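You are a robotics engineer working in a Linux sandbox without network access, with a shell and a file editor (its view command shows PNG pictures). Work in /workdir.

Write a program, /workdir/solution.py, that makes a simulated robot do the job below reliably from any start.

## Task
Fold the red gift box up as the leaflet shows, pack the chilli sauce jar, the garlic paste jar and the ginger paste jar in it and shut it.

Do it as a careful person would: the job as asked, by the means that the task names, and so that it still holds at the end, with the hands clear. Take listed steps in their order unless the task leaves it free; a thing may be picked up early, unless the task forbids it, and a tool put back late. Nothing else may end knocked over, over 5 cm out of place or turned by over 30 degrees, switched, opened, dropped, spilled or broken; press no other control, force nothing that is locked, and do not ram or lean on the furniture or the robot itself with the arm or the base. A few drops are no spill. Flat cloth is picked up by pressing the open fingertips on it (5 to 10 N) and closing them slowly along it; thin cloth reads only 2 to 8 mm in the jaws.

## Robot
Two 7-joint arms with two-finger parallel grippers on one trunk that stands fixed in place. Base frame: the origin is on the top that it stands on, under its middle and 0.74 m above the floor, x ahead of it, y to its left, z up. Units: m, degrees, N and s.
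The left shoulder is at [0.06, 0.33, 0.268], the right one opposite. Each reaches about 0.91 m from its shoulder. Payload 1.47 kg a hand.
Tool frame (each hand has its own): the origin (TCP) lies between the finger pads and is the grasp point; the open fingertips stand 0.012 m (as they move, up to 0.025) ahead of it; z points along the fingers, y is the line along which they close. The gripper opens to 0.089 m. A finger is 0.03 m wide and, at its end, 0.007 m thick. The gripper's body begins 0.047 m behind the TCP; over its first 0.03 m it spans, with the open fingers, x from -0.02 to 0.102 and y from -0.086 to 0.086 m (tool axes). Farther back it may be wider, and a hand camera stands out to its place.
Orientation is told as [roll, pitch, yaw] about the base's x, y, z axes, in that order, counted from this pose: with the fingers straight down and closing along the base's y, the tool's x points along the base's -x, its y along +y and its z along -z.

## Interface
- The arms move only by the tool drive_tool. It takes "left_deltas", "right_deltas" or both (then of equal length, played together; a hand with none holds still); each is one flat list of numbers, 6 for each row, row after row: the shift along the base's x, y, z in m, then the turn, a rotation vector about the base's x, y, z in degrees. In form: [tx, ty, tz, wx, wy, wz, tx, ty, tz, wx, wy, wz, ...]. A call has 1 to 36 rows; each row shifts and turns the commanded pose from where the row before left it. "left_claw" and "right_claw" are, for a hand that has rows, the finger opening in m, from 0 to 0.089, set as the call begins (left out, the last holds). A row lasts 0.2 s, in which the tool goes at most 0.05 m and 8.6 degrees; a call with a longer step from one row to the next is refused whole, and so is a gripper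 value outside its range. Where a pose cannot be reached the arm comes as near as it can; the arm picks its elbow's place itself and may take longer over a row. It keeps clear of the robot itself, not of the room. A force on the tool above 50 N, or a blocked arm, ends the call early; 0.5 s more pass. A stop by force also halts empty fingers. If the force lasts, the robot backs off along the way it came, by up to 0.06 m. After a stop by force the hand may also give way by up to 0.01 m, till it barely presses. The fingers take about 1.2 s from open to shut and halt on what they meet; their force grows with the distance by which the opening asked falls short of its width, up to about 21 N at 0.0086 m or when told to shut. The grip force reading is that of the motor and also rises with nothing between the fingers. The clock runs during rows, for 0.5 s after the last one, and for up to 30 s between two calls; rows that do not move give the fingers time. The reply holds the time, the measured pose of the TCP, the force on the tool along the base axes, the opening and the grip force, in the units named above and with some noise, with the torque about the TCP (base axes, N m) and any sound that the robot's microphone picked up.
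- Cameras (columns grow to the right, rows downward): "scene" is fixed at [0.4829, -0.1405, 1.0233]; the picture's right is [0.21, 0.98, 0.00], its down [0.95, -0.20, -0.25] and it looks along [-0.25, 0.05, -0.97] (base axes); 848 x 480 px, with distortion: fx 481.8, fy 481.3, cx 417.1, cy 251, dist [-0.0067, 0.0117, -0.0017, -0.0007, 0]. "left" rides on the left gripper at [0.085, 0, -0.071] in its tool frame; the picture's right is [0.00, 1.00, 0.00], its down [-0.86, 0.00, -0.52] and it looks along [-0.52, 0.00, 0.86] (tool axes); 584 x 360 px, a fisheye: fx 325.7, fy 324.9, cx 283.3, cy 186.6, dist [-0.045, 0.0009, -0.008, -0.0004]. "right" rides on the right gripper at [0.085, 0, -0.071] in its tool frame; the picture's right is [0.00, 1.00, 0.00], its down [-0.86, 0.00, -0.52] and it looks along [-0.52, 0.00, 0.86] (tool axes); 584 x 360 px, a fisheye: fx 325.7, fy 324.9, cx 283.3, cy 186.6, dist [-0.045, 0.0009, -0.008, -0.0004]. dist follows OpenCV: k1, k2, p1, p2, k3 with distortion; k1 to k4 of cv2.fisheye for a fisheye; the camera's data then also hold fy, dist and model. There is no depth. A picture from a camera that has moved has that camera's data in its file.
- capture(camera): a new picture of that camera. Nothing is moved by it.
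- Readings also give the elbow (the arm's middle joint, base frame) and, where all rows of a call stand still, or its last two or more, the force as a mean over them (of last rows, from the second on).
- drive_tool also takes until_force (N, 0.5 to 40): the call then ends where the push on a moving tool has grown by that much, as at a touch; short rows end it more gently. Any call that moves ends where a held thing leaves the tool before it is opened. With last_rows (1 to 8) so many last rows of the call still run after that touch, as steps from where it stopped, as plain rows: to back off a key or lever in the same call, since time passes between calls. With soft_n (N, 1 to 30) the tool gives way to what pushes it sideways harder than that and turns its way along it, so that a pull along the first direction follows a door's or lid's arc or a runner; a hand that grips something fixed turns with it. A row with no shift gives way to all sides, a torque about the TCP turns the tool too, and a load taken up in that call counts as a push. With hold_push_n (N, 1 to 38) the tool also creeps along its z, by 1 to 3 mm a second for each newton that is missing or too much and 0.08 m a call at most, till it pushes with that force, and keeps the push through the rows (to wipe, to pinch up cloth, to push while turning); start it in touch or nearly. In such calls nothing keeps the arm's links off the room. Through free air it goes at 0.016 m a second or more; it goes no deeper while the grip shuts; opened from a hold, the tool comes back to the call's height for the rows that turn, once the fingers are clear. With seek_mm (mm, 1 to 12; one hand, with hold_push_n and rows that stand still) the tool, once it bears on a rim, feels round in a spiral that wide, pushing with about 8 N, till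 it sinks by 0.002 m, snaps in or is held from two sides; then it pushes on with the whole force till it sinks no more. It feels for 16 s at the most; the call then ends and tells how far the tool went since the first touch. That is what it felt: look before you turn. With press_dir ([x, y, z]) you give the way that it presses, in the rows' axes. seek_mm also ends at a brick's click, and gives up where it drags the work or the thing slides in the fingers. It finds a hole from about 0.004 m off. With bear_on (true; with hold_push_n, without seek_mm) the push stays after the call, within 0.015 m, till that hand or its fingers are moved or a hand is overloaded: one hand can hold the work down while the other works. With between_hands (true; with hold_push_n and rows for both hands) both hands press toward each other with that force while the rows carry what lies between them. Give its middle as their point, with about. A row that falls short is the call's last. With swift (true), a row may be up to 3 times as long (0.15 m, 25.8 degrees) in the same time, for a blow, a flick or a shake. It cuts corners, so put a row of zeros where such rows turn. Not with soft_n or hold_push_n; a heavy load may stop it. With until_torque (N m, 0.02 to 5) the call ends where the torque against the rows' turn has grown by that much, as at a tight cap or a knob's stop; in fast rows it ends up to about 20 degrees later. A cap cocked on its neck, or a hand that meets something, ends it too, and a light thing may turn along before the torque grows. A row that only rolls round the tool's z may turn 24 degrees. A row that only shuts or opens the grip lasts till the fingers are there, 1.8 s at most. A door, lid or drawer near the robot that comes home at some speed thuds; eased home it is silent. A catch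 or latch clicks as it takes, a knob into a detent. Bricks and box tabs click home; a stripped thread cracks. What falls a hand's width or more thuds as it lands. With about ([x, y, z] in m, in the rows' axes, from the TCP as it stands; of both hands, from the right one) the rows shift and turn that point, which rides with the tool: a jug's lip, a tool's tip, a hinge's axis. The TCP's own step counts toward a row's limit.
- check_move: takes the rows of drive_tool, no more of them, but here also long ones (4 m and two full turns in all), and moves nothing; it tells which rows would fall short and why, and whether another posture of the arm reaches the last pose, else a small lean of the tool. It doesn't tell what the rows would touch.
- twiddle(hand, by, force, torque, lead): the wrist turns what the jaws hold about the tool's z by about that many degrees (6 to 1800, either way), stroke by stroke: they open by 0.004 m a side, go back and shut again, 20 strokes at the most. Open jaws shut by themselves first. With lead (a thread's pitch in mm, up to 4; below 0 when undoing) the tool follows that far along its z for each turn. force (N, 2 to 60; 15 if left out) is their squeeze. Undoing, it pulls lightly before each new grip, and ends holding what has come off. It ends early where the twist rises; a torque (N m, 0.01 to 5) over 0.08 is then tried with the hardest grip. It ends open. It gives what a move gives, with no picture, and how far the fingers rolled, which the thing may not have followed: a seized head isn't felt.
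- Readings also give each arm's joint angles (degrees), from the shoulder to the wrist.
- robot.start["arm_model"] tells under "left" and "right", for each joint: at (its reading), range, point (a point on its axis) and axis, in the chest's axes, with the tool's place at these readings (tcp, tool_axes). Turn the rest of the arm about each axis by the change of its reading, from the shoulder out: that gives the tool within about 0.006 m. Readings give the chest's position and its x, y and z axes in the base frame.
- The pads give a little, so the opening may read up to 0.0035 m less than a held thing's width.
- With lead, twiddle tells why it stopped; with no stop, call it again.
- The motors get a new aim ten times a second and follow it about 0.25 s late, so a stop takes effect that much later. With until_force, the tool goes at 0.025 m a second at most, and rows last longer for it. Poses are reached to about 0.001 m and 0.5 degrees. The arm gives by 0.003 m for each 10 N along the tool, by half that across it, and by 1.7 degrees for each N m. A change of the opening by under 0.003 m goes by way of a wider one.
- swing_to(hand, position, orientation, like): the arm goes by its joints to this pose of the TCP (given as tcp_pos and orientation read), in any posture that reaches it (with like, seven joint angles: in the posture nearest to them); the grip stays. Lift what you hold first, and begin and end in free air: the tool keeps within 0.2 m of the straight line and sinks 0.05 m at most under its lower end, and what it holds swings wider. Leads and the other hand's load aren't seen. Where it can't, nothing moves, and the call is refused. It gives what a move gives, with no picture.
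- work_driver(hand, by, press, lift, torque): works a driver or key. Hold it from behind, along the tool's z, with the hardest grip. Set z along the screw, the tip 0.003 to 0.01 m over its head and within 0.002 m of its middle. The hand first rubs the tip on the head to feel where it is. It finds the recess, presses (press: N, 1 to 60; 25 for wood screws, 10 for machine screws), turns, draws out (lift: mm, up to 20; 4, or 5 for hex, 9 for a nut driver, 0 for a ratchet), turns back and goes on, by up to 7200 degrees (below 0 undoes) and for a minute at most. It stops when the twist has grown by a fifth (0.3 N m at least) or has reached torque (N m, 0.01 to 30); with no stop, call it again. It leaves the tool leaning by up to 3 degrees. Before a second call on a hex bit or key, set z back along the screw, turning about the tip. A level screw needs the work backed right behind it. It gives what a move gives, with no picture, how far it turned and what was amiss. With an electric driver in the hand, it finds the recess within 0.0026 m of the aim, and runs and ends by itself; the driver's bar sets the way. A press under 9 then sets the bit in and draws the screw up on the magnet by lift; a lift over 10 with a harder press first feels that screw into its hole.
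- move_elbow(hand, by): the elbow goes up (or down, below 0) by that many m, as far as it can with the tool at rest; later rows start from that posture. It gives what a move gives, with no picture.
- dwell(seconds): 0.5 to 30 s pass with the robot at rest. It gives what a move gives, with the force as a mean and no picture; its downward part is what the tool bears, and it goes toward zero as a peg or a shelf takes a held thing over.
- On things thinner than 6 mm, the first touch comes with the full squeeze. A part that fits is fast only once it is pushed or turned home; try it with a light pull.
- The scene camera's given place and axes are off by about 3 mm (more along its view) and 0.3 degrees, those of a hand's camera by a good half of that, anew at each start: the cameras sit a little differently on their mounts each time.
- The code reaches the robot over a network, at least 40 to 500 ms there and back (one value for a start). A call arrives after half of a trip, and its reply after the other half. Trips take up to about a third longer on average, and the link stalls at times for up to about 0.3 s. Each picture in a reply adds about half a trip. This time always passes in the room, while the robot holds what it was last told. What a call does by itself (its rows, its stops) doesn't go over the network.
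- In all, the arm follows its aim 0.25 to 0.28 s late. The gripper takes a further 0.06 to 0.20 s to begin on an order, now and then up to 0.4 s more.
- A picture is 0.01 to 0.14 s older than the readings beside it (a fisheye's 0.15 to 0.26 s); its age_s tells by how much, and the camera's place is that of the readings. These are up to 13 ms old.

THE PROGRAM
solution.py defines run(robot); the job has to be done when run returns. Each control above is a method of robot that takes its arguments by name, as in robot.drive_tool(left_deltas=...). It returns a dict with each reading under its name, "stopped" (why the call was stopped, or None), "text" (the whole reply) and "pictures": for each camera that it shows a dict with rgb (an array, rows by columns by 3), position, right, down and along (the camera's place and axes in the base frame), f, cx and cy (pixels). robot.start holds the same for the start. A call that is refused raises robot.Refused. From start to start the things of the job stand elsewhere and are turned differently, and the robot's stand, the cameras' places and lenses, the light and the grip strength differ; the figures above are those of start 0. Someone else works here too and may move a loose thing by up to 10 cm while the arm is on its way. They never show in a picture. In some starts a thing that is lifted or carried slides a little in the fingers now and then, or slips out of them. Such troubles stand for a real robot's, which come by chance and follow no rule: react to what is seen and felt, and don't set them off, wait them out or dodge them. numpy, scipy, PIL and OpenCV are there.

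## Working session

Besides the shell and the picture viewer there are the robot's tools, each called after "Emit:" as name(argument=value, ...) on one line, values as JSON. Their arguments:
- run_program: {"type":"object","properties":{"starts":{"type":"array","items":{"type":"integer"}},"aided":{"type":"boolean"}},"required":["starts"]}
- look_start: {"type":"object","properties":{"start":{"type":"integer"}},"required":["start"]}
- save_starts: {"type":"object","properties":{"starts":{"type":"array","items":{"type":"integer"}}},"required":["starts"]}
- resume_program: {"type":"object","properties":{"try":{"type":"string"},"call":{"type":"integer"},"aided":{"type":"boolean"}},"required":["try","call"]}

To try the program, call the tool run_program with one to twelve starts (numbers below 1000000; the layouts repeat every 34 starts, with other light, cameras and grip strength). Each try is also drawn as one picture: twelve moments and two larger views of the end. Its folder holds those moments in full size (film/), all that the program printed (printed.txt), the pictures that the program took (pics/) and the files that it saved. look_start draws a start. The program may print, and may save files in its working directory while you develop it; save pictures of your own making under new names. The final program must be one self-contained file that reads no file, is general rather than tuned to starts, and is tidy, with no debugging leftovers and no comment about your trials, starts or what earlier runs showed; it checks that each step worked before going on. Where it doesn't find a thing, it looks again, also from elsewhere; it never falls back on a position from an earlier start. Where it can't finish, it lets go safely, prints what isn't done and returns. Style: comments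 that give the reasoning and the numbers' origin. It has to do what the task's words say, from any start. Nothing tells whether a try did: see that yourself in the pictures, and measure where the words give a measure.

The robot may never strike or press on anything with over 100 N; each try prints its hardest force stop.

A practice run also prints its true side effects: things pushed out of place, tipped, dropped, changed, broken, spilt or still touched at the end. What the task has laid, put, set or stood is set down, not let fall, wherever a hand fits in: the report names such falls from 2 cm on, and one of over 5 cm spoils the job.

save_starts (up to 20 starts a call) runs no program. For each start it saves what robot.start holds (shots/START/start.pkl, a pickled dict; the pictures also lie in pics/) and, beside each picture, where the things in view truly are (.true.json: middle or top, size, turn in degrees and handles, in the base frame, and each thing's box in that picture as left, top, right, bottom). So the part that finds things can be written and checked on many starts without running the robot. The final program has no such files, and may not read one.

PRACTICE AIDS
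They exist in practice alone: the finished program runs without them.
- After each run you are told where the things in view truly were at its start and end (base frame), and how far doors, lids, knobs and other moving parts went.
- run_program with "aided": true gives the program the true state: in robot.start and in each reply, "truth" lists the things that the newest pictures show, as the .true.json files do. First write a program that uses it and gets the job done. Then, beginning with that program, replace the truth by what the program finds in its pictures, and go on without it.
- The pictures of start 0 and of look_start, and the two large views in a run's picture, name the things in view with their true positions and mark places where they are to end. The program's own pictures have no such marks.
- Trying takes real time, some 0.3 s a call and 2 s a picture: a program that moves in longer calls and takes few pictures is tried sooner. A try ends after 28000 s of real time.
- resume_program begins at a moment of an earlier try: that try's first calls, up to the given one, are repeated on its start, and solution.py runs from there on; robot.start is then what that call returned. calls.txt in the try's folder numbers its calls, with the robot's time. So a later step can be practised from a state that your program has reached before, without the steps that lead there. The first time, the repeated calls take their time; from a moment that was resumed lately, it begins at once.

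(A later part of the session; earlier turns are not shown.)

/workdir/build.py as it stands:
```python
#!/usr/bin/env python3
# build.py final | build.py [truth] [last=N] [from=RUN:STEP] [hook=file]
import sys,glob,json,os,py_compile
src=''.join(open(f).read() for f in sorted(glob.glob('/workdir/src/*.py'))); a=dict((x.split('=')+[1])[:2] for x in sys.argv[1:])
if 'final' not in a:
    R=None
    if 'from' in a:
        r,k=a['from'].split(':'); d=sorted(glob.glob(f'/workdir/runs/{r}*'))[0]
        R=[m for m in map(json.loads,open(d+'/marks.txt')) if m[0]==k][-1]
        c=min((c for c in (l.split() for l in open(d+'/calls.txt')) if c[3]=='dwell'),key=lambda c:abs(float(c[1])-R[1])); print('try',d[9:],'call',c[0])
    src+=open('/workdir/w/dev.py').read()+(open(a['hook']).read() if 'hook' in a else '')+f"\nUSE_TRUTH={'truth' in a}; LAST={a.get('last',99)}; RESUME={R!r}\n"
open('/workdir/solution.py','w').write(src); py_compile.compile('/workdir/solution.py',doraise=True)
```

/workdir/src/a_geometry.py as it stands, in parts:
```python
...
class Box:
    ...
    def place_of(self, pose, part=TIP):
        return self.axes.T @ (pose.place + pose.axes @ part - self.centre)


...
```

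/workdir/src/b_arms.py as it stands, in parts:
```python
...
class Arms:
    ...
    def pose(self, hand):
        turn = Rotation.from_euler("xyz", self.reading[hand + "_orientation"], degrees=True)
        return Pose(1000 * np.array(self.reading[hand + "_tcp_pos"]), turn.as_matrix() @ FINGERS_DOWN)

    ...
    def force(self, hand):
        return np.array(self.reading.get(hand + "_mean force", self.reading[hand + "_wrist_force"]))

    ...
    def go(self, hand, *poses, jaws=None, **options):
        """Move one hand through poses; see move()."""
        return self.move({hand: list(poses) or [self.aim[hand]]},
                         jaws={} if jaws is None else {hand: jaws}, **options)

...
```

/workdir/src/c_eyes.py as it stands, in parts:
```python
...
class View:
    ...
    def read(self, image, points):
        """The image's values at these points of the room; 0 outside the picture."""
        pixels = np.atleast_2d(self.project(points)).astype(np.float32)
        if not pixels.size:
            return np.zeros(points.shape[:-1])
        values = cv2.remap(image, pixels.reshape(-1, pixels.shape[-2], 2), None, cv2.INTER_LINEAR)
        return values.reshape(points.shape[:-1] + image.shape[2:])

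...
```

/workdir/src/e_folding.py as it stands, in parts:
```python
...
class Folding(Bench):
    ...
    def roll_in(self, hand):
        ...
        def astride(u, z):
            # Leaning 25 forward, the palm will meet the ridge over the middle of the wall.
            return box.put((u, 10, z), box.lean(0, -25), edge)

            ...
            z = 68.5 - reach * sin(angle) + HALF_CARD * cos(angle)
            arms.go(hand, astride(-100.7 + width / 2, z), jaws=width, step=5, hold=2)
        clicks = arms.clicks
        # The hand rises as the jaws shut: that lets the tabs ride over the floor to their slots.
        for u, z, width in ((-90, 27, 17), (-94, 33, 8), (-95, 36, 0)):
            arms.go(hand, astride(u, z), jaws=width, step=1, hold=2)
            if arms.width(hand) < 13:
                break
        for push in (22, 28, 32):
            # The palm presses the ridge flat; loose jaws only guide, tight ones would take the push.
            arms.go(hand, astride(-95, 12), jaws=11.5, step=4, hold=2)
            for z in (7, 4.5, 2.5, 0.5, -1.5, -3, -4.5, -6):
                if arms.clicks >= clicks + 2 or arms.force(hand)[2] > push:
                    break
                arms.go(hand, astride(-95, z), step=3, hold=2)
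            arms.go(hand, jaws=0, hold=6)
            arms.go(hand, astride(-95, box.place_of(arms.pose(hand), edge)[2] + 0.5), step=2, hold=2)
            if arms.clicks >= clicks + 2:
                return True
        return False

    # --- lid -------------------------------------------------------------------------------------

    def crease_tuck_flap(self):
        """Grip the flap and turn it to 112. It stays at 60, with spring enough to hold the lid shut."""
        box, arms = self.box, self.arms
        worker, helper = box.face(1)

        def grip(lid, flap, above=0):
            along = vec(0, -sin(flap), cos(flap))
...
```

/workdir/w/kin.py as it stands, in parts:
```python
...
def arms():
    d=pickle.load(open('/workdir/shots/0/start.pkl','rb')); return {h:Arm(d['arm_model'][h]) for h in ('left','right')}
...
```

```bash
cd /workdir
cat src/c_eyes.py
```

```text
# ------------------------------------------------------------------------------------------------
# Seeing
# ------------------------------------------------------------------------------------------------

JAR_RADIUS, JAR_HEIGHT = 23.0, 40.0
# The arms' bases, the post's foot and its bracket: (x, y), radius, height.
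ROBOT_COLUMNS = ((SHOULDER["left"], 66, 350), (SHOULDER["right"], 66, 350),
                 (vec(-15, 0), 52, 900), (vec(30, 0), 30, 130))
# Redness is log(red / green), which shade hardly changes: card 0.6 to 0.9, table and cut edges 0.1 to 0.3.
RED = 0.47
LID_FRAME = [(-76, 130.6), (76, 130.6), (76, 219.4), (-76, 219.4)]  # a gold line on the lid's outside
# How far a camera may sit off its given place and axes, as the robot's description tells.
MOUNT_ERROR = {"left": [1.8] * 3 + [0.18] * 3, "right": [1.8] * 3 + [0.18] * 3, "scene": [3] * 3 + [0.3] * 3}
FOLD_RANGE = {"front": (0, 110), "back": (0, 110), "lid": (-10, 100), "flap": (-10, 110),
              "front ear": (-35, 125), "back ear": (-35, 125), "wing": (-10, 100)}


def edge_points(outline, spacing):
    """Points round a convex outline, and the outward normal at each."""
    corners = np.array(outline, float)
    points, normals = [], []
    for a, b in zip(corners, np.roll(corners, -1, axis=0)):
        normal = unit(vec(b[1] - a[1], a[0] - b[0]))
        count = max(1, int(length(b - a) / spacing))
        points += [a + (b - a) * (k + 0.5) / count for k in range(count)]
        normals += [normal * np.sign(normal @ (a - corners.mean(axis=0)))] * count
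    return np.array(points), np.array(normals)


class Blank:
    """Sample points of the flat blank, each with the number of its panel."""

    def __init__(self):
        self.names = list(PANELS)
        self.sides = [edge_points(panel.outline, np.inf) for panel in PANELS.values()]
        rims = [edge_points(panel.outline, 8) for panel in PANELS.values()]
        rim, outward = (np.vstack(part) for part in zip(*rims))
        panel = np.concatenate([[k] * len(points) for k, (points, _) in enumerate(rims)])
        frame, off_frame = edge_points(LID_FRAME, 8)
        # Red may end at the rim of the top (face 1), at that of the underside, and at either side of the frame.
        self.edge = np.vstack([rim, rim, frame - off_frame / 2, frame + off_frame / 2])
        self.outward = np.vstack([outward, outward, off_frame, -off_frame])
        self.edge_panel = np.r_[panel, panel, [self.names.index("lid")] * 2 * len(frame)]
        self.edge_face = np.where(np.arange(len(self.edge)) < len(rim), 1.0, -1.0)
        self.is_print = np.arange(len(self.edge)) >= 2 * len(rim)
        self.is_cut = self.panel_at(self.edge + self.outward) < 0  # and not a crease
        grid = np.mgrid[-231:232:21, -110:290:20].reshape(2, -1).T.astype(float)
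        self.faces = grid[self.panel_at(grid) >= 0]
        self.face_panel = self.panel_at(self.faces)
        # carries[j, k]: panel k turns with the crease of panel j
        self.carries = np.eye(len(PANELS), dtype=bool)
        for k, panel in enumerate(PANELS.values()):
            if panel.parent:
                self.carries[:, k] |= self.carries[:, self.names.index(panel.parent)]

    def covers(self, k, points):
        middles, normals = self.sides[k]
        return (points @ normals.T <= (middles * normals).sum(axis=1)).all(axis=1)

    def panel_at(self, points):
        return np.max([np.where(self.covers(k, points), k, -1) for k in range(len(self.names))], axis=0)


BLANK = Blank()


class Card:
    """The blank as it is placed and folded, in the base frame."""

    def __init__(self, centre, yaw, folds):
        turn, places = rotation(UP * yaw), panel_places(folds)
        self.turns = np.array([turn @ places[name][0] for name in PANELS])
        self.shifts = np.array([centre + turn @ places[name][1] for name in PANELS])

    def way(self, panels, flat, z=0.0):
        return np.einsum("nij,nj->ni", self.turns[panels], np.c_[flat, np.broadcast_to(z, len(flat))])

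    def place(self, panels, flat, z=HALF_CARD):
        return self.way(panels, flat, z) + self.shifts[panels]

    def first_hit(self, eye, points):
        """Where each line of sight first meets card, as a share of the way to its point; or inf."""
        nearest = np.full(len(points), np.inf)
        for k, (turn, shift) in enumerate(zip(self.turns, self.shifts)):
            start, rays = (eye - shift) @ turn, (points - eye) @ turn
            share = (HALF_CARD - start[2]) / np.where(rays[:, 2] == 0, 1e-9, rays[:, 2])
            hit = (share > 0) & BLANK.covers(k, start[:2] + share[:, None] * rays[:, :2])
            nearest = np.where(hit, np.minimum(nearest, share), nearest)
        return nearest

    def edges(self, view):
        """The places at which this camera should see red end: at the box's outline, and on both
        sides of a brown cut edge or a gold line. Gives their panels, points and one pixel's step off the red."""
        panels, face = BLANK.edge_panel, BLANK.edge_face
        points = self.place(panels, BLANK.edge, HALF_CARD * (1 + face))
        outward, normal = self.way(panels, BLANK.outward), self.turns[panels, :, 2] * face[:, None]
        rays = points - view.place
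        across = unit(np.cross(np.cross(outward, normal), rays))
        pixel = length(rays) / view.picture["f"]
        cut_width = -2 * HALF_CARD * dot(normal, across) / pixel
        shows_cut = BLANK.is_cut & (dot(outward, rays) < 0) & (abs(cut_width) > 1.3)
        steps = across * (pixel * np.sign(np.where(shows_cut, cut_width, dot(outward, across))))[:, None]
        keep = np.flatnonzero((shows_cut | (dot(normal, rays) < 0)) & (view.read(view.usable, points) > 0.99))
        at, inside, outside = np.split(self.first_hit(view.place, np.vstack(
            [points[keep] + k * steps[keep] for k in (0, -3, 4)])), 3)
        ends = (shows_cut | BLANK.is_print)[keep] | np.isinf(outside)
        keep = keep[(at > 1 - 3 / length(rays[keep])) & np.isfinite(inside) & ends]
        return panels[keep], points[keep], steps[keep]


class View:
    """One picture and its camera."""

    def __init__(self, camera, picture, mount, hidden_by=()):
        self.camera, self.picture, self.mount = camera, picture, mount
        self.colours = np.log(cv2.GaussianBlur(picture["rgb"].astype(np.float32), (0, 0), 0.6) + 6)
        self.redness = self.colours[..., 0] - self.colours[..., 1]
        blind = (picture["rgb"].max(axis=2) < 3).astype(np.uint8)  # beyond the lens's circle
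        for corners in hidden_by:
            cv2.fillConvexPoly(blind, cv2.convexHull(self.project(corners).astype(np.int32)), 1)
        self.usable = 1 - cv2.dilate(blind, np.ones((7, 7), np.uint8)).astype(np.float32)

    @property
    def place(self):
        return 1000 * np.array(self.picture["position"]) + self.axes @ self.mount[:3]

    @property
    def axes(self):
        return np.column_stack([self.picture[k] for k in ("right", "down", "along")]) @ rotation(self.mount[3:])

    def project(self, points):
        picture, k = self.picture, self.picture["dist"]
        x, y, z = np.moveaxis((points - self.place) @ self.axes, -1, 0)
        radius = np.hypot(x, y) + 1e-9
        angle = np.minimum(np.arctan2(radius, z), 1.35)
        if picture["model"] == "fisheye":
            a, b = (angle * np.polyval([*k[::-1], 1], angle ** 2) * c / radius for c in (x, y))
        else:
            x, y = (np.tan(np.minimum(angle, 1)) * c / radius for c in (x, y))
            r2 = x * x + y * y
            scale = np.polyval([k[4], k[1], k[0], 1], r2)
            a = x * scale + 2 * k[2] * x * y + k[3] * (r2 + 2 * x * x)
            b = y * scale + 2 * k[3] * x * y + k[2] * (r2 + 2 * y * y)
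        return np.stack([picture["cx"] + picture["f"] * a, picture["cy"] + picture["fy"] * b], axis=-1)

    def read(self, image, points):
        """The image's values at these points of the room; 0 outside the picture."""
        pixels = np.atleast_2d(self.project(points)).astype(np.float32)
        if not pixels.size:
            return np.zeros(points.shape[:-1])
        values = cv2.remap(image, pixels.reshape(-1, pixels.shape[-2], 2), None, cv2.INTER_LINEAR)
        return values.reshape(points.shape[:-1] + image.shape[2:])

    def find_edges(self, points, steps, reach):
        """How many pixels off each point red ends, within `reach`, and how sharply: 0 to 1."""
        offsets = np.arange(-reach - 2, reach + 2.1, 0.5)
        lines = points[:, None] + offsets[:, None] * steps[:, None]
        # Three lines side by side even out the dashes of the corrugation.
        along = np.cross(steps, unit(points - self.place))[:, None]
        profile = np.mean([self.read(self.redness, lines + k * along) for k in (-2, 0, 2)], axis=0)
        usable = self.read(self.usable, lines) > 0.99
        drop = (profile[:, 2:-6] - profile[:, 6:-2]) * (profile[:, :-8] > RED) * usable[:, :-8] * usable[:, 8:]
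        offsets = offsets[4:-4]
        best = np.argmax(np.minimum(drop, 0.25) + drop / 4 - 0.12 * (offsets / reach) ** 2, axis=1)
        near = np.maximum(drop, 0) ** 2 * (abs(offsets - offsets[best, None]) < 1.6) + 1e-12
        return near @ offsets / near.sum(axis=1), np.clip((drop[np.arange(len(drop)), best] - 0.05) / 0.12, 0, 1)


def finger_corners(pose, width):
    """The corners of the fingers and their links, which hide the middle of the hand's own picture."""
    def block(*ranges):
        return pose.place + np.array(np.meshgrid(*ranges)).reshape(3, -1).T @ pose.axes.T

    links = np.interp(width, [0, 89], [50, 86])
    return [corners for s in (1, -1) for corners in (
        block((-15, 15), (s * width / 2, s * (width / 2 + 12)), (-25, 24)),
        np.vstack([block((-15, 15), (s * width / 2, s * (width / 2 + 20)), (-15,)),
                   block((-15, 15), (0, s * links), (-50,))]))]


class Eyes:
    def __init__(self, robot, arms):
        self.robot, self.arms = robot, arms
        self.mounts = {camera: np.zeros(6) for camera in MOUNT_ERROR}  # shift and turn, in its own axes

    def look(self, cameras=("left", "right", "scene")):
        return [View(camera, self.robot.capture(camera=camera)["pictures"][camera], self.mounts[camera],
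                     finger_corners(self.arms.pose(camera), self.arms.width(camera)) if camera in SIGN else ())
                for camera in cameras]

    # --- the box ---------------------------------------------------------------------------------

    def fit(self, box, views, reaches, ignored=(), mounts=False):
        """Shift, turn and fold the model till its edges lie on those in the pictures (Gauss-Newton).
        Returns the number of edge points in view and the share of them that was found."""
        loose = [name for name in PANELS if name.rstrip("+-") in FOLD_RANGE and abs(box.folds[name]) > 3
                 and not ("ear" in name and box.folds["outer" + name[-1]] > 45)]
        cameras = list(MOUNT_ERROR) if mounts else []
        spread = vec(40, 40, 15, *[6] * len(loose), *[e for camera in cameras for e in MOUNT_ERROR[camera]])
        gone = np.zeros(len(spread))
        unseen = BLANK.carries[[BLANK.names.index(name) for name in ignored]].any(axis=0)
        for reach in reaches:
            card = Card(box.centre, box.yaw, box.folds)
            matrix, pull, found = np.diag(spread ** -2), -gone / spread ** 2, []
            for view in views:
                panels, points, steps = card.edges(view)
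                panels, points, steps = (a[~unseen[panels]] for a in (panels, points, steps))
                if not len(panels):
                    continue
                offsets, sharpness = view.find_edges(points, steps, reach)
                slopes = self.slopes(card, box, view, panels, points, steps, loose, cameras)
                # Neighbouring points err together, so each counts as if it were 2 pixels off.
                weights = sharpness / (1 + (offsets / (0.3 * reach)) ** 2) / 2 ** 2
                matrix += slopes.T @ (slopes * weights[:, None])
                pull += slopes.T @ (offsets * weights)
                found += list((sharpness > 0.5) & (abs(offsets) < 2))
            change = np.linalg.solve(matrix, pull)
            gone += change
            box.centre, box.yaw = box.centre + vec(*change[:2], 0), box.yaw + change[2]
            for name, turn in zip(loose, change[3:]):
                box.folds[name] += turn
            for camera, part in zip(cameras, change[3 + len(loose):].reshape(-1, 6)):
                self.mounts[camera] += part
        return len(found), np.mean(found) if found else 0.0

    @staticmethod
    def slopes(card, box, view, panels, points, steps, loose, cameras):
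        """How many pixels each edge point moves for one mm or degree of each unknown."""
        per_mm = steps / dot(steps, steps)[:, None]

        def turning(axis, about):
            return np.radians(dot(np.cross(axis, points - about), per_mm))

        columns = [per_mm[:, 0], per_mm[:, 1], turning(UP, box.centre)]
        for name in loose:
            k, panel = BLANK.names.index(name), PANELS[name]
            columns.append(turning(card.way([k], [panel.axis]), card.place([k], [panel.hinge]))
                           * BLANK.carries[k, panels])
        for camera in cameras:
            own = -1.0 * (camera == view.camera)
            columns += [own * per_mm @ axis for axis in view.axes.T]
            columns += [own * turning(axis, view.place) for axis in view.axes.T]
        return np.column_stack(columns)

    @staticmethod
    def evidence(card, views):
        """Edges that are found speak for a model; missing ones, and card where nothing is red, against it."""
        total = 0.0
        for view in views:
            _, points, steps = card.edges(view)
            if len(points):
                total += (view.find_edges(points, steps, 2.5)[1] - 0.4).sum()
            faces = card.place(BLANK.face_panel, BLANK.faces)
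            total -= ((view.read(view.redness, faces) < RED) * view.read(view.usable, faces)).sum()
        return total

    def refine(self, box, views, unsure):
        """Refine a place that is known to some 10 mm; unsure folds are tried over their whole range."""
        self.fit(box, views, (14, 14, 9, 6), ignored=unsure)
        for name in unsure:
            least, most = FOLD_RANGE[name.rstrip("+-")]
            # The lid's far end moves fast, so the creases that carry it are tried in finer steps.
            angles = np.arange(least, most + 1, 2 if name in ("back", "lid") else 4)
            # Where the pictures do not tell, as for a flap inside the box, the expected angle wins.
            box.folds[name] = max(angles, key=lambda angle: self.evidence(
                Card(box.centre, box.yaw, {**box.folds, name: angle}), views) - abs(angle - box.folds[name]) / 15)
        return self.fit(box, views, (9, 6, 4, 3, 3))

    @staticmethod
    def search(box, views, reach, turn, spacing=6):
        """The likeliest places for the box within this reach and turn of its last one: those at which
        most of the model falls on red, and little of it beside."""
        faces = Card(np.zeros(3), 0, box.folds).place(BLANK.face_panel, BLANK.faces)
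        levels = np.round(faces[:, 2] / 12).astype(int)
        margin = 330 // spacing  # no part of the blank is farther from its middle
        size = 2 * (reach // spacing)
        x, y = (np.mgrid[:size + 2 * margin, :size + 2 * margin] - margin - size / 2) * spacing + box.centre[:2, None, None]
        red = {}
        for level in set(levels):
            points = np.stack([x, y, np.full(x.shape, max(12 * level, 3))], axis=-1)
            red[level] = sum(np.where(view.read(view.redness, points) > RED, 1, -2)
                             * view.read(view.usable, points) for view in views).astype(np.float32)
        found = []
        for yaw in box.yaw + np.arange(-turn, turn, 3):
            cells = np.round(faces @ rotation(UP * yaw)[:2].T / spacing).astype(int) + margin
            score = sum(red[level][i:i + size, j:j + size] for (i, j), level in zip(cells, levels))
            i, j = np.add(np.unravel_index(score.argmax(), score.shape), margin)
            found.append((score.max(), x[i, j], y[i, j], yaw))
        boxes = []
        for _, *centre, yaw in sorted(found, reverse=True):
            if all(abs(wrap(yaw - other.yaw)) > 7 for other in boxes):
                boxes.append(Box(centre, yaw, box.folds))
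        return boxes[:5]

    def locate(self, box, views, unsure=(), reach=130, turn=45):
        """Bring the box up to date: look where it was, and round about if it fits badly there.
        Returns whether it was found; a true fit finds 0.7 to 0.95 of the model's edges."""
        close_views = [view for view in views if view.camera in SIGN]
        fits = []

        def fits_well(trial):
            count, share = self.refine(trial, close_views, unsure)
            if count > 40 and share > 0.55:
                fits.append((self.evidence(Card(trial.centre, trial.yaw, trial.folds), close_views), trial))
            return count > 60 and share > 0.8

        if not fits_well(Box(box.centre, box.yaw, box.folds)):
            any(map(fits_well, self.search(box, views, reach, turn)))
        if fits:
            _, best = max(fits, key=lambda fit: fit[0])
            box.centre, box.yaw, box.folds = best.centre, best.yaw, best.folds
        return bool(fits)

    def calibrate(self, box, views):
        """Seen from several sides, the flat blank shows how each camera really sits on its mount."""
        self.fit(box, views, (8, 6, 4, 3, 3, 3), mounts=True)

    def has_moved(self, box, views):
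        """Whether the pictures fit the box much better at a place over 7 mm from where it is thought to be."""
        there = Box(box.centre, box.yaw, box.folds)
        if not self.locate(there, views):
            return False
        views = [view for view in views if view.camera in SIGN]
        gain = (self.evidence(Card(there.centre, there.yaw, there.folds), views)
                - self.evidence(Card(box.centre, box.yaw, there.folds), views))
        return gain > 15 and length(there.centre - box.centre) + 2 * abs(there.yaw - box.yaw) > 7

    @staticmethod
    def find_left_wall(views):
        """The y of the wall at the table's left end, 13 beyond where the wood's warm colour ends."""
        view = max((view for view in views if view.camera == "left"), key=lambda view: view.place[1])
        x, y = np.mgrid[120:280:4, 440:760:4]
        colours = view.read(view.colours, np.stack([x, y, 0 * x], axis=-1))
        warmth = np.median(colours[..., 0] - colours[..., 2], axis=0)
        pale = warmth < np.median(warmth[:15]) - 0.13
        # With less than 530 there would be no room for the arm itself.
        return max(530, 13 + min(y[0, pale], default=760))

    # --- the jars --------------------------------------------------------------------------------

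    @staticmethod
    def lid_likeness(view, grid, spacing):
        """Above 1 where a jar's lid is: a pale label, 15 in radius and with dark lettering, in a
        ring and a gold rim that are darker and warmer all round."""
        def around(image, radius):
            return np.array([cv2.warpAffine(image, np.c_[np.eye(2), radius / spacing * heading(angle)[:2]],
                                            image.shape[::-1]) for angle in np.arange(0, 360, 22.5)])

        colours = view.read(view.colours, grid)
        blue, warmth = colours[..., 2], colours[..., 0] - colours[..., 2]
        label = cv2.morphologyEx(blue, cv2.MORPH_CLOSE, np.ones((int(9 / spacing) | 1,) * 2))
        darker = around(label, 11) - np.min([around(blue, r) for r in (21, 23, 25)], axis=0)
        warmer = np.max([around(warmth, r) for r in (18, 21)], axis=0) - around(warmth, 11).mean(axis=0)
        lettering = cv2.GaussianBlur(label - blue, (0, 0), 5 / spacing)
        in_view = around(view.read(view.usable, grid), 17).min(axis=0) > 0.99
        # A few of the sixteen sectors may be hidden or shine.
        return in_view * np.min([np.sort(darker, axis=0)[2] / 0.35, np.sort(warmer, axis=0)[3] / 0.09,
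                                 lettering / 0.02], axis=0)

    @staticmethod
    def lid_middle(view, rough):
        """The point near this one round which the label's rings are most even, and how uneven they are."""
        middles = rough + np.mgrid[-7:7.1:0.7, -7:7.1:0.7, 0:1].reshape(3, -1).T
        rings = np.arange(12, 21)[:, None, None] * [heading(angle) for angle in range(0, 360, 15)]
        blue = view.read(view.colours, middles[:, None] + rings.reshape(-1, 3))[..., 2]
        unevenness = blue.reshape(-1, *rings.shape[:2]).std(axis=2).mean(axis=1)
        return middles[unevenness.argmin(), :2], unevenness.min()

    def find_jars(self, views, near=None):
        """The places (x, y) of up to three jars, the surest first; or, with `near`, the nearest first."""
        spacing = 2.0
        low, high = ((-150, -620), (480, 760)) if near is None else (near - 130, near + 130)
        x, y = np.mgrid[low[0]:high[0]:spacing, low[1]:high[1]:spacing]
        grid = np.stack([x, y, np.full(x.shape, JAR_HEIGHT)], axis=-1)
        sightings = []
        for view in views:
            likeness = self.lid_likeness(view, grid, spacing)
            peaks = (likeness > 1) & (likeness == cv2.dilate(likeness, np.ones((21, 21))))
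            for rough, score in zip(grid[peaks], likeness[peaks]):
                place, unevenness = self.lid_middle(view, rough)
                ray = view.place - rough
                steepness = ray[2] / length(ray)
                blur = length(ray) / view.picture["f"] / steepness  # mm of the lid in one pixel
                # The label on a jar's side is pale and lettered too, but not round.
                if steepness > 0.42 and (unevenness < 0.15 or near is not None):
                    sightings.append((min(score, 2) / blur, place, blur ** -4))
        jars = []
        for _, place, _ in sorted(sightings, key=lambda sighting: -sighting[0]):
            if all(length(place - other) > 2 * JAR_RADIUS - 4 for _, other in jars):
                scores, places, weights = zip(*[s for s in sightings if length(s[1] - place) < 18])
                jars.append((sum(scores), np.average(places, axis=0, weights=weights)))
        jars.sort(key=lambda jar: -jar[0] if near is None else length(jar[1] - near))
        return [place for _, place in jars[:3]]
```

```bash
cd /workdir && python3 - <<'E'
p='src/e_folding.py'; s=open(p).read()
a=s.index("        for push in (22, 28, 32):"); b=s.index("    # --- lid ---")
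s=s[:a]+'''        # The palm presses the ridge flat. A light squeeze keeps the tabs over their slots, but its
        # friction takes up to 15 N of the push; once they are in the mouths, loose jaws do better.
        arms.go(hand, astride(-95, 12), jaws=11.5, step=4, hold=2)
        for width, push in ((7.7, 33), (11.5, 20), (7, 37), (11.5, 24), (8.3, 37), (11.5, 28)):
            arms.go(hand, jaws=width, hold=4)
            for z in (7, 3, 0.5, -2, -4, -6, -8):
                if arms.clicks < clicks + 2 and arms.force(hand)[2] < push:
                    arms.go(hand, astride(-95, z), step=3, hold=2)
            arms.go(hand, astride(-95, box.place_of(arms.pose(hand), edge)[2] + 1.5), step=2, hold=2)
            if arms.clicks >= clicks + 2:
                return True
        return False

'''+s[b:]
open(p,'w').write(s)
E
./build.py
```

```text
(no output)
```

Emit:
run_program(starts=[2,3,7,14,27,13,22,30], aided=true)

```text
start 2: the program ran to its end; ended at 936 s after 472 calls; force stops 0; side effects: none; picture: runs/059_start2/film.png
truly, at the start (base frame, m): red gift box middle [0.247, -0.183, 0.002], turned 73.0 degrees; chilli sauce jar middle [0.064, 0.182, 0.02], turned -124.0 degrees; red gift box inside top [0.243, -0.182, 0.003], turned 73.0 degrees; garlic paste jar middle [0.176, 0.149, 0.02], turned 82.0 degrees; ginger paste jar middle [0.194, -0.553, 0.02], turned -81.0 degrees; red gift box right front ear middle [0.366, -0.094, 0.002], turned to -0.0 degrees (shut 90.0, open 0.0); red gift box left front ear middle [0.295, -0.324, 0.002], turned to -0.0 degrees (shut 90.0, open 0.0); red gift box right outer wall middle [0.285, -0.058, 0.002], turned to -0.0 degrees (shut 90.0, open 0.0); red gift box right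 wall top middle [0.296, -0.024, 0.002], turned to 0.0 degrees (shut 90.0, open 0.0); red gift box right inner wall middle [0.307, 0.01, 0.002], turned to 0.0 degrees (shut 90.0, open 0.0); red gift box front wall middle [0.331, -0.209, 0.002], turned to 0.0 degrees (shut 90.0, open 0.0); red gift box right back ear middle [0.199, -0.042, 0.002], turned to 0.0 degrees (shut 90.0, open 0.0); red gift box left inner wall middle [0.187, -0.376, 0.002], turned to 0.0 degrees (shut 90.0, open 0.0); red gift box left wall top middle [0.197, -0.342, 0.002], turned to 0.0 degrees (shut 90.0, open 0.0); red gift box left outer wall middle [0.208, -0.308, 0.002], turned to -0.0 degrees (shut 90.0, open 0.0); red gift box back wall middle [0.161, -0.157, 0.002], turned to -0.0 degrees (shut 90.0, open 0.0)
truly, at the end (base frame, m): red gift box right wall top middle [0.25, 0.097, 0.067], turned to 79.4 degrees (shut 90.0, open 0.0); red gift box left wall top middle [0.243, -0.094, 0.067], turned to 80.5 degrees (shut 90.0, open 0.0); red gift box right front ear middle [0.283, 0.095, 0.034], turned to 89.5 degrees (shut 90.0, open 0.0); red gift box left front ear middle [0.277, -0.095, 0.034], turned to 89.5 degrees (shut 90.0, open 0.0); red gift box right lid wing middle [0.248, 0.089, 0.041], turned to 89.1 degrees (shut 90.0, open 0.0); red gift box left lid wing middle [0.242, -0.086, 0.041], turned to 89.1 degrees (shut 90.0, open 0.0); red gift box right outer wall middle [0.25, 0.1, 0.034], turned to 89.7 degrees (shut 90.0, open 0.0); red gift box right inner wall middle [0.249, 0.093, 0.036], turned to 99.9 degrees (shut 90.0, open 0.0); red gift box left outer wall middle [0.243, -0.097, 0.034], turned to 89.6 degrees (shut 90.0, open 0.0); red gift box left inner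 wall middle [0.243, -0.09, 0.036], turned to 98.8 degrees (shut 90.0, open 0.0); red gift box front wall middle [0.305, 0.0, 0.034], turned to 85.8 degrees (shut 90.0, open 0.0); red gift box lid middle [0.246, 0.002, 0.065], turned to 90.7 degrees (shut 90.0, open 0.0); red gift box tuck flap middle [0.3, 0.0, 0.034], turned to 88.8 degrees (shut 90.0, open 0.0); red gift box back wall middle [0.19, 0.004, 0.034], turned to 91.2 degrees (shut 90.0, open 0.0)
truly, parts that move: red gift box right front ear turns from 90 (shut) to 0 (open) degrees: -0 at the start, -29.7 to 171.3 on the way, 89.5 at the end; red gift box left front ear turns from 90 (shut) to 0 (open) degrees: -0 at the start, -29.7 to 172 on the way, 89.5 at the end; red gift box right outer wall turns from 90 (shut) to 0 (open) degrees: -0 at the start, -0.1 to 90.4 on the way, 89.7 at the end; red gift box right wall top turns from 90 (shut) to 0 (open) degrees: 0 at the start, -0.5 to 84.2 on the way, 79.4 at the end; red gift box right inner wall turns from 90 (shut) to 0 (open) degrees: 0 at the start, 0 to 111.6 on the way, 99.9 at the end; red gift box front wall turns from 90 (shut) to 0 (open) degrees: 0 at the start, -5.8 to 147.7 on the way, 85.8 at the end; red gift box right back ear turns from 90 (shut) to 0 (open) degrees: 0 at the start, -25.5 to 168.1 on the way, 89.5 at the end; red gift box left inner wall turns from 90 (shut) to 0 (open) degrees: 0 at the start, -0.1 to 110.3 on the way, 98.8 at the end
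[40s] survey: box 246,-182,73  | est  ey0.48
jars [[176, 150], [64, 183], [194, -552]] wall 533
[116s] 0 clear the table: box 247,-182,73 err -0.1 1.1 0.13  ey0.48
  jars [[270, 345], [257, 414], [194, -552]] []
[178s] 1 raise the front wall: box 247,-182,73 err -0.2 1.2 -0.05 f=55 ey0.44
[316s] 2 raise the back wall: box 289,41,92 err 0.0 0.5 -0.08 f=26 ey0.45
[319s] 3 crease the back wall: box 289,41,92  | est b=85 be+=-10 be-=-11 f=26 ey0.44
[364s] 4 crease the front wall: box 287,41,90 err 0.7 0.4 0.03 be+=-10 f=87 fe+=-13 fe-=-13 ey0.44
[447s] 5 fold the ears in: box 265,-31,65 err 0.4 0.2 0.05 be+=89 f=82 fe+=91 fe-=-13 ey0.45
[541s] 6 fold the ears in: box 266,30,115 err 0.1 0.3 -0.01 be-=88 f=81 fe+=90 fe-=91 ey0.43
  ** heard: click, click 602.6
[620s] 7 roll a side wall in: box 250,-18,78 err 0.9 0.7 0.03 be+=90 be-=88 f=89 fe+=90 fe-=91 i+=96 o+=90 r+=83 ey0.45
  ** heard: click, click 674.9
[691s] 8 roll a side wall in: box 255,1,91 err 0.9 0.5 -0.03 f=89 fe-=90 i+=98 i-=99 o+=90 o-=90 r+=81 r-=80 | est fe-=95 ey0.46
[819s] 9 pack the jars: box 259,0,90 err 1.1 0.6 -0.08 f=86 fe+=90 fe-=90 i+=98 i-=99 o+=90 o-=90 r+=81 r-=80 | est fe-=95 ey0.46
  jars [] [[-51, -6], [0, -6], [53, -7]]
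[864s] 10 crease the tuck flap: box 254,0,90 err 1.3 0.5 0.08 tf=58 fe+=90 fe-=90 i+=99 i-=99 o+=90 o-=90 r+=80 r-=80 | est fe-=95 ey0.45
[934s] 11 shut the lid: box 247,2,88 err 1.1 0.2 -0.06 b=91 tf=89 f=86 fe+=90 fe-=90 i+=100 i-=99 l=91 o+=90 o-=90 r+=79 r-=80 w+=89 w-=89 | est tf=83 fe-=95 w+=76 w-=77 ey0.47
calls 472 cpu 24

start 3: the program ran to its end; ended at 188 s after 112 calls; force stops 0; side effects: none; picture: runs/059_start3/film.png
truly, at the start (base frame, m): red gift box middle [0.228, -0.085, 0.002], turned 73.0 degrees; chilli sauce jar middle [0.277, 0.185, 0.02], turned -13.0 degrees; red gift box inside top [0.225, -0.083, 0.003], turned 73.0 degrees; garlic paste jar middle [0.101, 0.232, 0.02], turned -92.0 degrees; ginger paste jar middle [0.226, -0.417, 0.02], turned -106.0 degrees; red gift box left front ear middle [0.278, -0.225, 0.002], turned to -0.0 degrees (shut 90.0, open 0.0); red gift box right front ear middle [0.347, 0.005, 0.002], turned to -0.0 degrees (shut 90.0, open 0.0); red gift box right inner wall middle [0.286, 0.109, 0.002], turned to 0.0 degrees (shut 90.0, open 0.0); red gift box right wall top middle [0.276, 0.075, 0.002], turned to 0.0 degrees (shut 90.0, open 0.0); red gift box right outer wall middle [0.266, 0.041, 0.002], turned to -0.0 degrees (shut 90.0, open 0.0); red gift box front wall middle [0.313, -0.11, 0.002], turned to 0.0 degrees (shut 90.0, open 0.0); red gift box left outer wall middle [0.191, -0.21, 0.002], turned to -0.0 degrees (shut 90.0, open 0.0); red gift box left wall top middle [0.181, -0.244, 0.002], turned to 0.0 degrees (shut 90.0, open 0.0); red gift box left inner wall middle [0.171, -0.278, 0.002], turned to 0.0 degrees (shut 90.0, open 0.0); red gift box right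 back ear middle [0.179, 0.055, 0.002], turned to 0.0 degrees (shut 90.0, open 0.0); red gift box left back ear middle [0.11, -0.175, 0.002], turned to 0.0 degrees (shut 90.0, open 0.0)
truly, at the end (base frame, m): red gift box middle [0.228, -0.085, 0.002], turned 73.0 degrees; chilli sauce jar middle [0.269, 0.486, 0.02], turned 46.0 degrees; red gift box inside top [0.225, -0.083, 0.003], turned 73.0 degrees; garlic paste jar middle [0.101, 0.232, 0.02], turned -92.0 degrees; ginger paste jar middle [0.226, -0.417, 0.02], turned -106.0 degrees; red gift box front wall middle [0.313, -0.11, 0.002], turned to 0.0 degrees (shut 90.0, open 0.0); red gift box right inner wall middle [0.286, 0.109, 0.002], turned to 0.0 degrees (shut 90.0, open 0.0); red gift box left front ear middle [0.278, -0.225, 0.002], turned to -0.0 degrees (shut 90.0, open 0.0); red gift box right wall top middle [0.276, 0.075, 0.002], turned to 0.0 degrees (shut 90.0, open 0.0); red gift box right front ear middle [0.347, 0.005, 0.002], turned to -0.0 degrees (shut 90.0, open 0.0); red gift box right outer wall middle [0.266, 0.041, 0.002], turned to -0.0 degrees (shut 90.0, open 0.0); red gift box left outer wall middle [0.191, -0.21, 0.002], turned to -0.0 degrees (shut 90.0, open 0.0); red gift box left wall top middle [0.181, -0.244, 0.002], turned to 0.0 degrees (shut 90.0, open 0.0); red gift box right back ear middle [0.179, 0.055, 0.002], turned to 0.0 degrees (shut 90.0, open 0.0); red gift box left inner wall middle [0.171, -0.278, 0.002], turned to 0.0 degrees (shut 90.0, open 0.0); red gift box back wall middle [0.143, -0.059, 0.002], turned to -0.0 degrees (shut 90.0, open 0.0)
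truly, parts that move: red gift box left front ear turns from 90 (shut) to 0 (open) degrees: -0 at the start, -0 to -0 on the way, -0 at the end; red gift box right front ear turns from 90 (shut) to 0 (open) degrees: -0 at the start, -0 to -0 on the way, -0 at the end; red gift box right inner wall turns from 90 (shut) to 0 (open) degrees: 0 at the start, 0 to 0 on the way, 0 at the end; red gift box right wall top turns from 90 (shut) to 0 (open) degrees: 0 at the start, 0 to 0 on the way, 0 at the end; red gift box right outer wall turns from 90 (shut) to 0 (open) degrees: -0 at the start, -0 to -0 on the way, -0 at the end; red gift box front wall turns from 90 (shut) to 0 (open) degrees: 0 at the start, 0 to 0 on the way, 0 at the end; red gift box left outer wall turns from 90 (shut) to 0 (open) degrees: -0 at the start, -0 to -0 on the way, -0 at the end; red gift box left wall top turns from 90 (shut) to 0 (open) degrees: 0 at the start, 0 to 0 on the way, 0 at the end
[35s] survey: box 229,-85,74  | est  ey0.48
jars [[276, 184], [100, 231], [226, -418]] wall 577
clear the table: the jar is no longer where it was
clear the table: the jar is no longer where it was
clear the table: the jar is no longer where it was
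clear the table: the jar is no longer where it was
clear the table: the jar is no longer where it was
clear the table: the jar is no longer where it was
[187s] FAILED at 0: it did not work in several tries: box 229,-85,74 err 0.9 -0.2 0.21  ey0.46
calls 112 cpu 18

start 7: the program ran to its end; ended at 1094 s after 705 calls; force stops 0; side effects: none; picture: runs/059_start7/film.png
truly, at the start (base frame, m): red gift box middle [0.271, 0.104, 0.002], turned 108.0 degrees; chilli sauce jar middle [0.332, 0.442, 0.02], turned 41.0 degrees; red gift box inside top [0.267, 0.103, 0.003], turned 108.0 degrees; garlic paste jar middle [0.227, 0.437, 0.02], turned 171.0 degrees; ginger paste jar middle [0.085, -0.189, 0.02], turned -48.0 degrees; red gift box left front ear middle [0.392, 0.018, 0.002], turned to -0.0 degrees (shut 90.0, open 0.0); red gift box left wall top middle [0.323, -0.054, 0.002], turned to 0.0 degrees (shut 90.0, open 0.0); red gift box left outer wall middle [0.312, -0.02, 0.002], turned to -0.0 degrees (shut 90.0, open 0.0); red gift box left inner wall middle [0.335, -0.088, 0.002], turned to 0.0 degrees (shut 90.0, open 0.0); red gift box front wall middle [0.355, 0.132, 0.002], turned to 0.0 degrees (shut 90.0, open 0.0); red gift box left back ear middle [0.226, -0.037, 0.002], turned to 0.0 degrees (shut 90.0, open 0.0); red gift box right inner wall middle [0.207, 0.296, 0.002], turned to 0.0 degrees (shut 90.0, open 0.0); red gift box right front ear middle [0.316, 0.246, 0.002], turned to -0.0 degrees (shut 90.0, open 0.0); red gift box right wall top middle [0.218, 0.263, 0.002], turned to 0.0 degrees (shut 90.0, open 0.0); red gift box back wall middle [0.186, 0.076, 0.002], turned to -0.0 degrees (shut 90.0, open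 0.0); red gift box right outer wall middle [0.23, 0.228, 0.002], turned to -0.0 degrees (shut 90.0, open 0.0)
truly, at the end (base frame, m): red gift box middle [0.256, 0.003, 0.002], turned 90.0 degrees; chilli sauce jar middle [0.265, -0.004, 0.023], turned -59.0 degrees; red gift box inside top [0.252, 0.002, 0.003], turned 90.0 degrees; garlic paste jar middle [0.268, 0.347, 0.02], turned 146.0 degrees; ginger paste jar middle [0.266, 0.055, 0.023], turned -34.0 degrees; red gift box left wall top middle [0.256, -0.093, 0.067], turned to 80.9 degrees (shut 90.0, open 0.0); red gift box right wall top middle [0.256, 0.098, 0.067], turned to 80.8 degrees (shut 90.0, open 0.0); red gift box left lid wing middle [0.185, -0.109, 0.121], turned to 1.3 degrees (shut 90.0, open 0.0); red gift box right lid wing middle [0.184, 0.113, 0.121], turned to 0.3 degrees (shut 90.0, open 0.0); red gift box left front ear middle [0.29, -0.092, 0.034], turned to 89.5 degrees (shut 90.0, open 0.0); red gift box right front ear middle [0.289, 0.098, 0.034], turned to 89.5 degrees (shut 90.0, open 0.0); red gift box left outer wall middle [0.256, -0.096, 0.034], turned to 89.6 degrees (shut 90.0, open 0.0); red gift box left inner wall middle [0.256, -0.089, 0.036], turned to 98.4 degrees (shut 90.0, open 0.0); red gift box right outer wall middle [0.256, 0.101, 0.034], turned to 89.6 degrees (shut 90.0, open 0.0); red gift box right inner wall middle [0.256, 0.094, 0.036], turned to 98.5 degrees (shut 90.0, open 0.0); red gift box tuck flap middle [0.172, 0.002, 0.203], turned to -0.0 degrees (shut 90.0, open 0.0)
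truly, parts that move: red gift box left front ear turns from 90 (shut) to 0 (open) degrees: -0 at the start, -38.1 to 170.2 on the way, 89.5 at the end; red gift box left wall top turns from 90 (shut) to 0 (open) degrees: 0 at the start, 0 to 91.6 on the way, 80.9 at the end; red gift box left outer wall turns from 90 (shut) to 0 (open) degrees: -0 at the start, -0 to 90.4 on the way, 89.6 at the end; red gift box left inner wall turns from 90 (shut) to 0 (open) degrees: 0 at the start, 0 to 109.2 on the way, 98.4 at the end; red gift box front wall turns from 90 (shut) to 0 (open) degrees: 0 at the start, -6.6 to 150 on the way, 86.1 at the end; red gift box left back ear turns from 90 (shut) to 0 (open) degrees: 0 at the start, -29.5 to 170.2 on the way, 89.7 at the end; red gift box right inner wall turns from 90 (shut) to 0 (open) degrees: 0 at the start, 0 to 109.8 on the way, 98.5 at the end; red gift box right front ear turns from 90 (shut) to 0 (open) degrees: -0 at the start, -38.1 to 169.8 on the way, 89.5 at the end
[42s] survey: box 271,103,108  | est  ey0.48
jars [[83, -189], [331, 441], [226, 437]] wall 769
[81s] 0 clear the table: box 271,104,108 err -0.3 -0.4 -0.01  ey0.45
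  jars [[331, 441], [267, -345], [227, 436]] []
[144s] 1 raise the front wall: box 271,104,108 err -0.0 -0.6 0.19 f=55 ey0.46
[282s] 2 raise the back wall: box 284,40,91 err -0.9 -0.6 -0.12 f=25 ey0.46
[286s] 3 crease the back wall: box 284,40,91  | est b=86 be+=-13 be-=-14 f=26 ey0.44
[331s] 4 crease the front wall: box 281,40,90 err -0.6 -0.5 -0.05 f=84 fe+=-19 fe-=-19 ey0.44
[416s] 5 fold the ears in: box 261,-32,65 err -0.6 -0.5 0.11 be+=90 f=78 fe+=90 fe-=-19 ey0.45
[512s] 6 fold the ears in: box 265,30,115 err -1.1 -0.7 0.04 be-=90 f=79 fe+=90 fe-=90 ey0.44
  ** heard: click, click 588.0
[606s] 7 roll a side wall in: box 250,-20,78 err -0.1 -0.2 -0.18 be+=90 be-=90 f=88 fe+=90 fe-=90 i+=97 o+=90 r+=82 | est fe+=95 ey0.46
  ** heard: click, click 656.1
[674s] 8 roll a side wall in: box 255,2,90 err -0.1 -0.5 0.04 f=88 fe-=90 i+=98 i-=98 o+=90 o-=90 r+=81 r-=81 ey0.46
[1092s] FAILED at 9: it did not work in several tries: box 256,2,90 err 0.1 -0.6 0.14 fe+=90 fe-=90 i+=98 i-=98 o+=90 o-=90 r+=81 r-=81 | est fe+=95 ey0.47
calls 705 cpu 32

start 14: the program ran to its end; ended at 878 s after 510 calls; force stops 0; side effects: none; picture: runs/059_start14/film.png
truly, at the start (base frame, m): red gift box middle [0.233, 0.119, 0.002], turned 97.0 degrees; chilli sauce jar middle [0.304, 0.372, 0.02], turned -8.0 degrees; red gift box inside top [0.229, 0.118, 0.003], turned 97.0 degrees; garlic paste jar middle [-0.013, 0.45, 0.02], turned 78.0 degrees; ginger paste jar middle [0.009, -0.091, 0.02], turned -55.0 degrees; red gift box left front ear middle [0.334, 0.011, 0.002], turned to -0.0 degrees (shut 90.0, open 0.0); red gift box front wall middle [0.321, 0.13, 0.002], turned to 0.0 degrees (shut 90.0, open 0.0); red gift box left outer wall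 middle [0.249, -0.011, 0.002], turned to -0.0 degrees (shut 90.0, open 0.0); red gift box left wall top middle [0.253, -0.047, 0.002], turned to 0.0 degrees (shut 90.0, open 0.0); red gift box left inner wall middle [0.258, -0.082, 0.002], turned to 0.0 degrees (shut 90.0, open 0.0); red gift box right front ear middle [0.305, 0.249, 0.002], turned to -0.0 degrees (shut 90.0, open 0.0); red gift box left back ear middle [0.161, -0.011, 0.002], turned to 0.0 degrees (shut 90.0, open 0.0); red gift box right outer wall middle [0.217, 0.249, 0.002], turned to -0.0 degrees (shut 90.0, open 0.0); red gift box back wall middle [0.144, 0.108, 0.002], turned to -0.0 degrees (shut 90.0, open 0.0); red gift box right inner wall middle [0.208, 0.319, 0.002], turned to 0.0 degrees (shut 90.0, open 0.0); red gift box right wall top middle [0.212, 0.284, 0.002], turned to 0.0 degrees (shut 90.0, open 0.0)
truly, at the end (base frame, m): red gift box left wall top middle [0.246, -0.096, 0.067], turned to 79.9 degrees (shut 90.0, open 0.0); red gift box right wall top middle [0.247, 0.094, 0.067], turned to 76.1 degrees (shut 90.0, open 0.0); red gift box left front ear middle [0.279, -0.097, 0.034], turned to 89.5 degrees (shut 90.0, open 0.0); red gift box right front ear middle [0.281, 0.094, 0.034], turned to 89.5 degrees (shut 90.0, open 0.0); red gift box left lid wing middle [0.244, -0.089, 0.04], turned to 89.1 degrees (shut 90.0, open 0.0); red gift box right lid wing middle [0.246, 0.086, 0.04], turned to 89.1 degrees (shut 90.0, open 0.0); red gift box left outer wall middle [0.246, -0.1, 0.034], turned to 89.7 degrees (shut 90.0, open 0.0); red gift box left inner wall middle [0.246, -0.093, 0.036], turned to 99.4 degrees (shut 90.0, open 0.0); red gift box right inner wall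 middle [0.247, 0.09, 0.036], turned to 103.1 degrees (shut 90.0, open 0.0); red gift box right outer wall middle [0.247, 0.097, 0.034], turned to 89.7 degrees (shut 90.0, open 0.0); red gift box front wall middle [0.305, -0.002, 0.034], turned to 85.8 degrees (shut 90.0, open 0.0); red gift box lid middle [0.246, -0.001, 0.064], turned to 91.2 degrees (shut 90.0, open 0.0); red gift box tuck flap middle [0.3, -0.002, 0.033], turned to 88.3 degrees (shut 90.0, open 0.0); red gift box back wall middle [0.19, -0.001, 0.034], turned to 91.2 degrees (shut 90.0, open 0.0)
truly, parts that move: red gift box left front ear turns from 90 (shut) to 0 (open) degrees: -0 at the start, -24.5 to 171.1 on the way, 89.5 at the end; red gift box front wall turns from 90 (shut) to 0 (open) degrees: 0 at the start, -5.5 to 145.5 on the way, 85.8 at the end; red gift box left outer wall turns from 90 (shut) to 0 (open) degrees: -0 at the start, -0 to 90.4 on the way, 89.7 at the end; red gift box left wall top turns from 90 (shut) to 0 (open) degrees: 0 at the start, 0 to 90.8 on the way, 79.9 at the end; red gift box left inner wall turns from 90 (shut) to 0 (open) degrees: 0 at the start, 0 to 109.4 on the way, 99.4 at the end; red gift box right front ear turns from 90 (shut) to 0 (open) degrees: -0 at the start, -24.5 to 172 on the way, 89.5 at the end; red gift box left back ear turns from 90 (shut) to 0 (open) degrees: 0 at the start, -26.8 to 167.7 on the way, 89.5 at the end; red gift box right outer wall turns from 90 (shut) to 0 (open) degrees: -0 at the start, -0.4 to 90.4 on the way, 89.7 at the end
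[35s] survey: box 234,119,97  | est  ey0.48
jars [[305, 372], [10, -91], [-11, 449]] wall 765
clear the table: the jar is no longer where it was
clear the table: the jar is no longer where it was
clear the table: the jar is no longer where it was
[176s] 0 clear the table: box 234,118,97 err 0.9 -0.4 -0.03  ey0.51
  jars [[305, 371], [197, 440], [269, 485]] []
[229s] 1 raise the front wall: box 234,118,97 err 1.5 -0.2 -0.04 f=54 ey0.46
[343s] 2 raise the back wall: box 289,41,91 err 0.7 -0.4 0.07 f=26 ey0.47
[345s] 3 crease the back wall: box 289,41,91  | est b=85 be+=-11 be-=-11 f=27 ey0.45
[382s] 4 crease the front wall: box 288,41,91 err 1.0 -0.4 -0.28 be+=-10 f=84 fe+=-9 fe-=-9 ey0.45
[454s] 5 fold the ears in: box 266,-30,65 err 0.6 -0.6 0.10 be+=87 f=78 fe+=90 fe-=-9 ey0.46
[535s] 6 fold the ears in: box 265,30,115 err 0.7 -1.0 0.15 be-=88 f=79 fe+=90 fe-=89 ey0.45
  ** heard: click, click 595.2
[610s] 7 roll a side wall in: box 248,-20,78 err 1.1 -0.2 -0.18 be+=90 be-=88 f=88 fe+=90 fe-=89 i+=99 o+=90 r+=80 ey0.47
  ** heard: click, click 654.8
[668s] 8 roll a side wall in: box 255,1,90 err 1.2 -0.2 -0.00 f=88 fe-=90 i+=101 i-=99 o+=90 o-=90 r+=79 r-=80 ey0.45
[778s] 9 pack the jars: box 258,0,91 err 2.0 -0.4 -0.06 f=86 fe+=90 fe-=90 i+=101 i-=99 o+=90 o-=90 r+=78 r-=80 ey0.47
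  jars [] [[-53, -8], [0, -8], [52, -7]]
[817s] 10 crease the tuck flap: box 255,-0,90 err 1.3 -0.3 0.06 tf=58 fe+=90 fe-=90 i+=102 i-=99 o+=90 o-=90 r+=77 r-=80 ey0.45
[877s] 11 shut the lid: box 247,-2,90 err 1.0 -0.3 -0.18 b=91 tf=88 f=86 fe+=90 fe-=90 i+=103 i-=99 l=91 o+=90 o-=90 r+=76 r-=80 w+=89 w-=89 | est tf=83 i+=99 r+=81 w+=77 w-=78 ey0.46
calls 510 cpu 31

start 27: the program ran to its end; ended at 1015 s after 470 calls; force stops 0; side effects: none; picture: runs/059_start27/film.png
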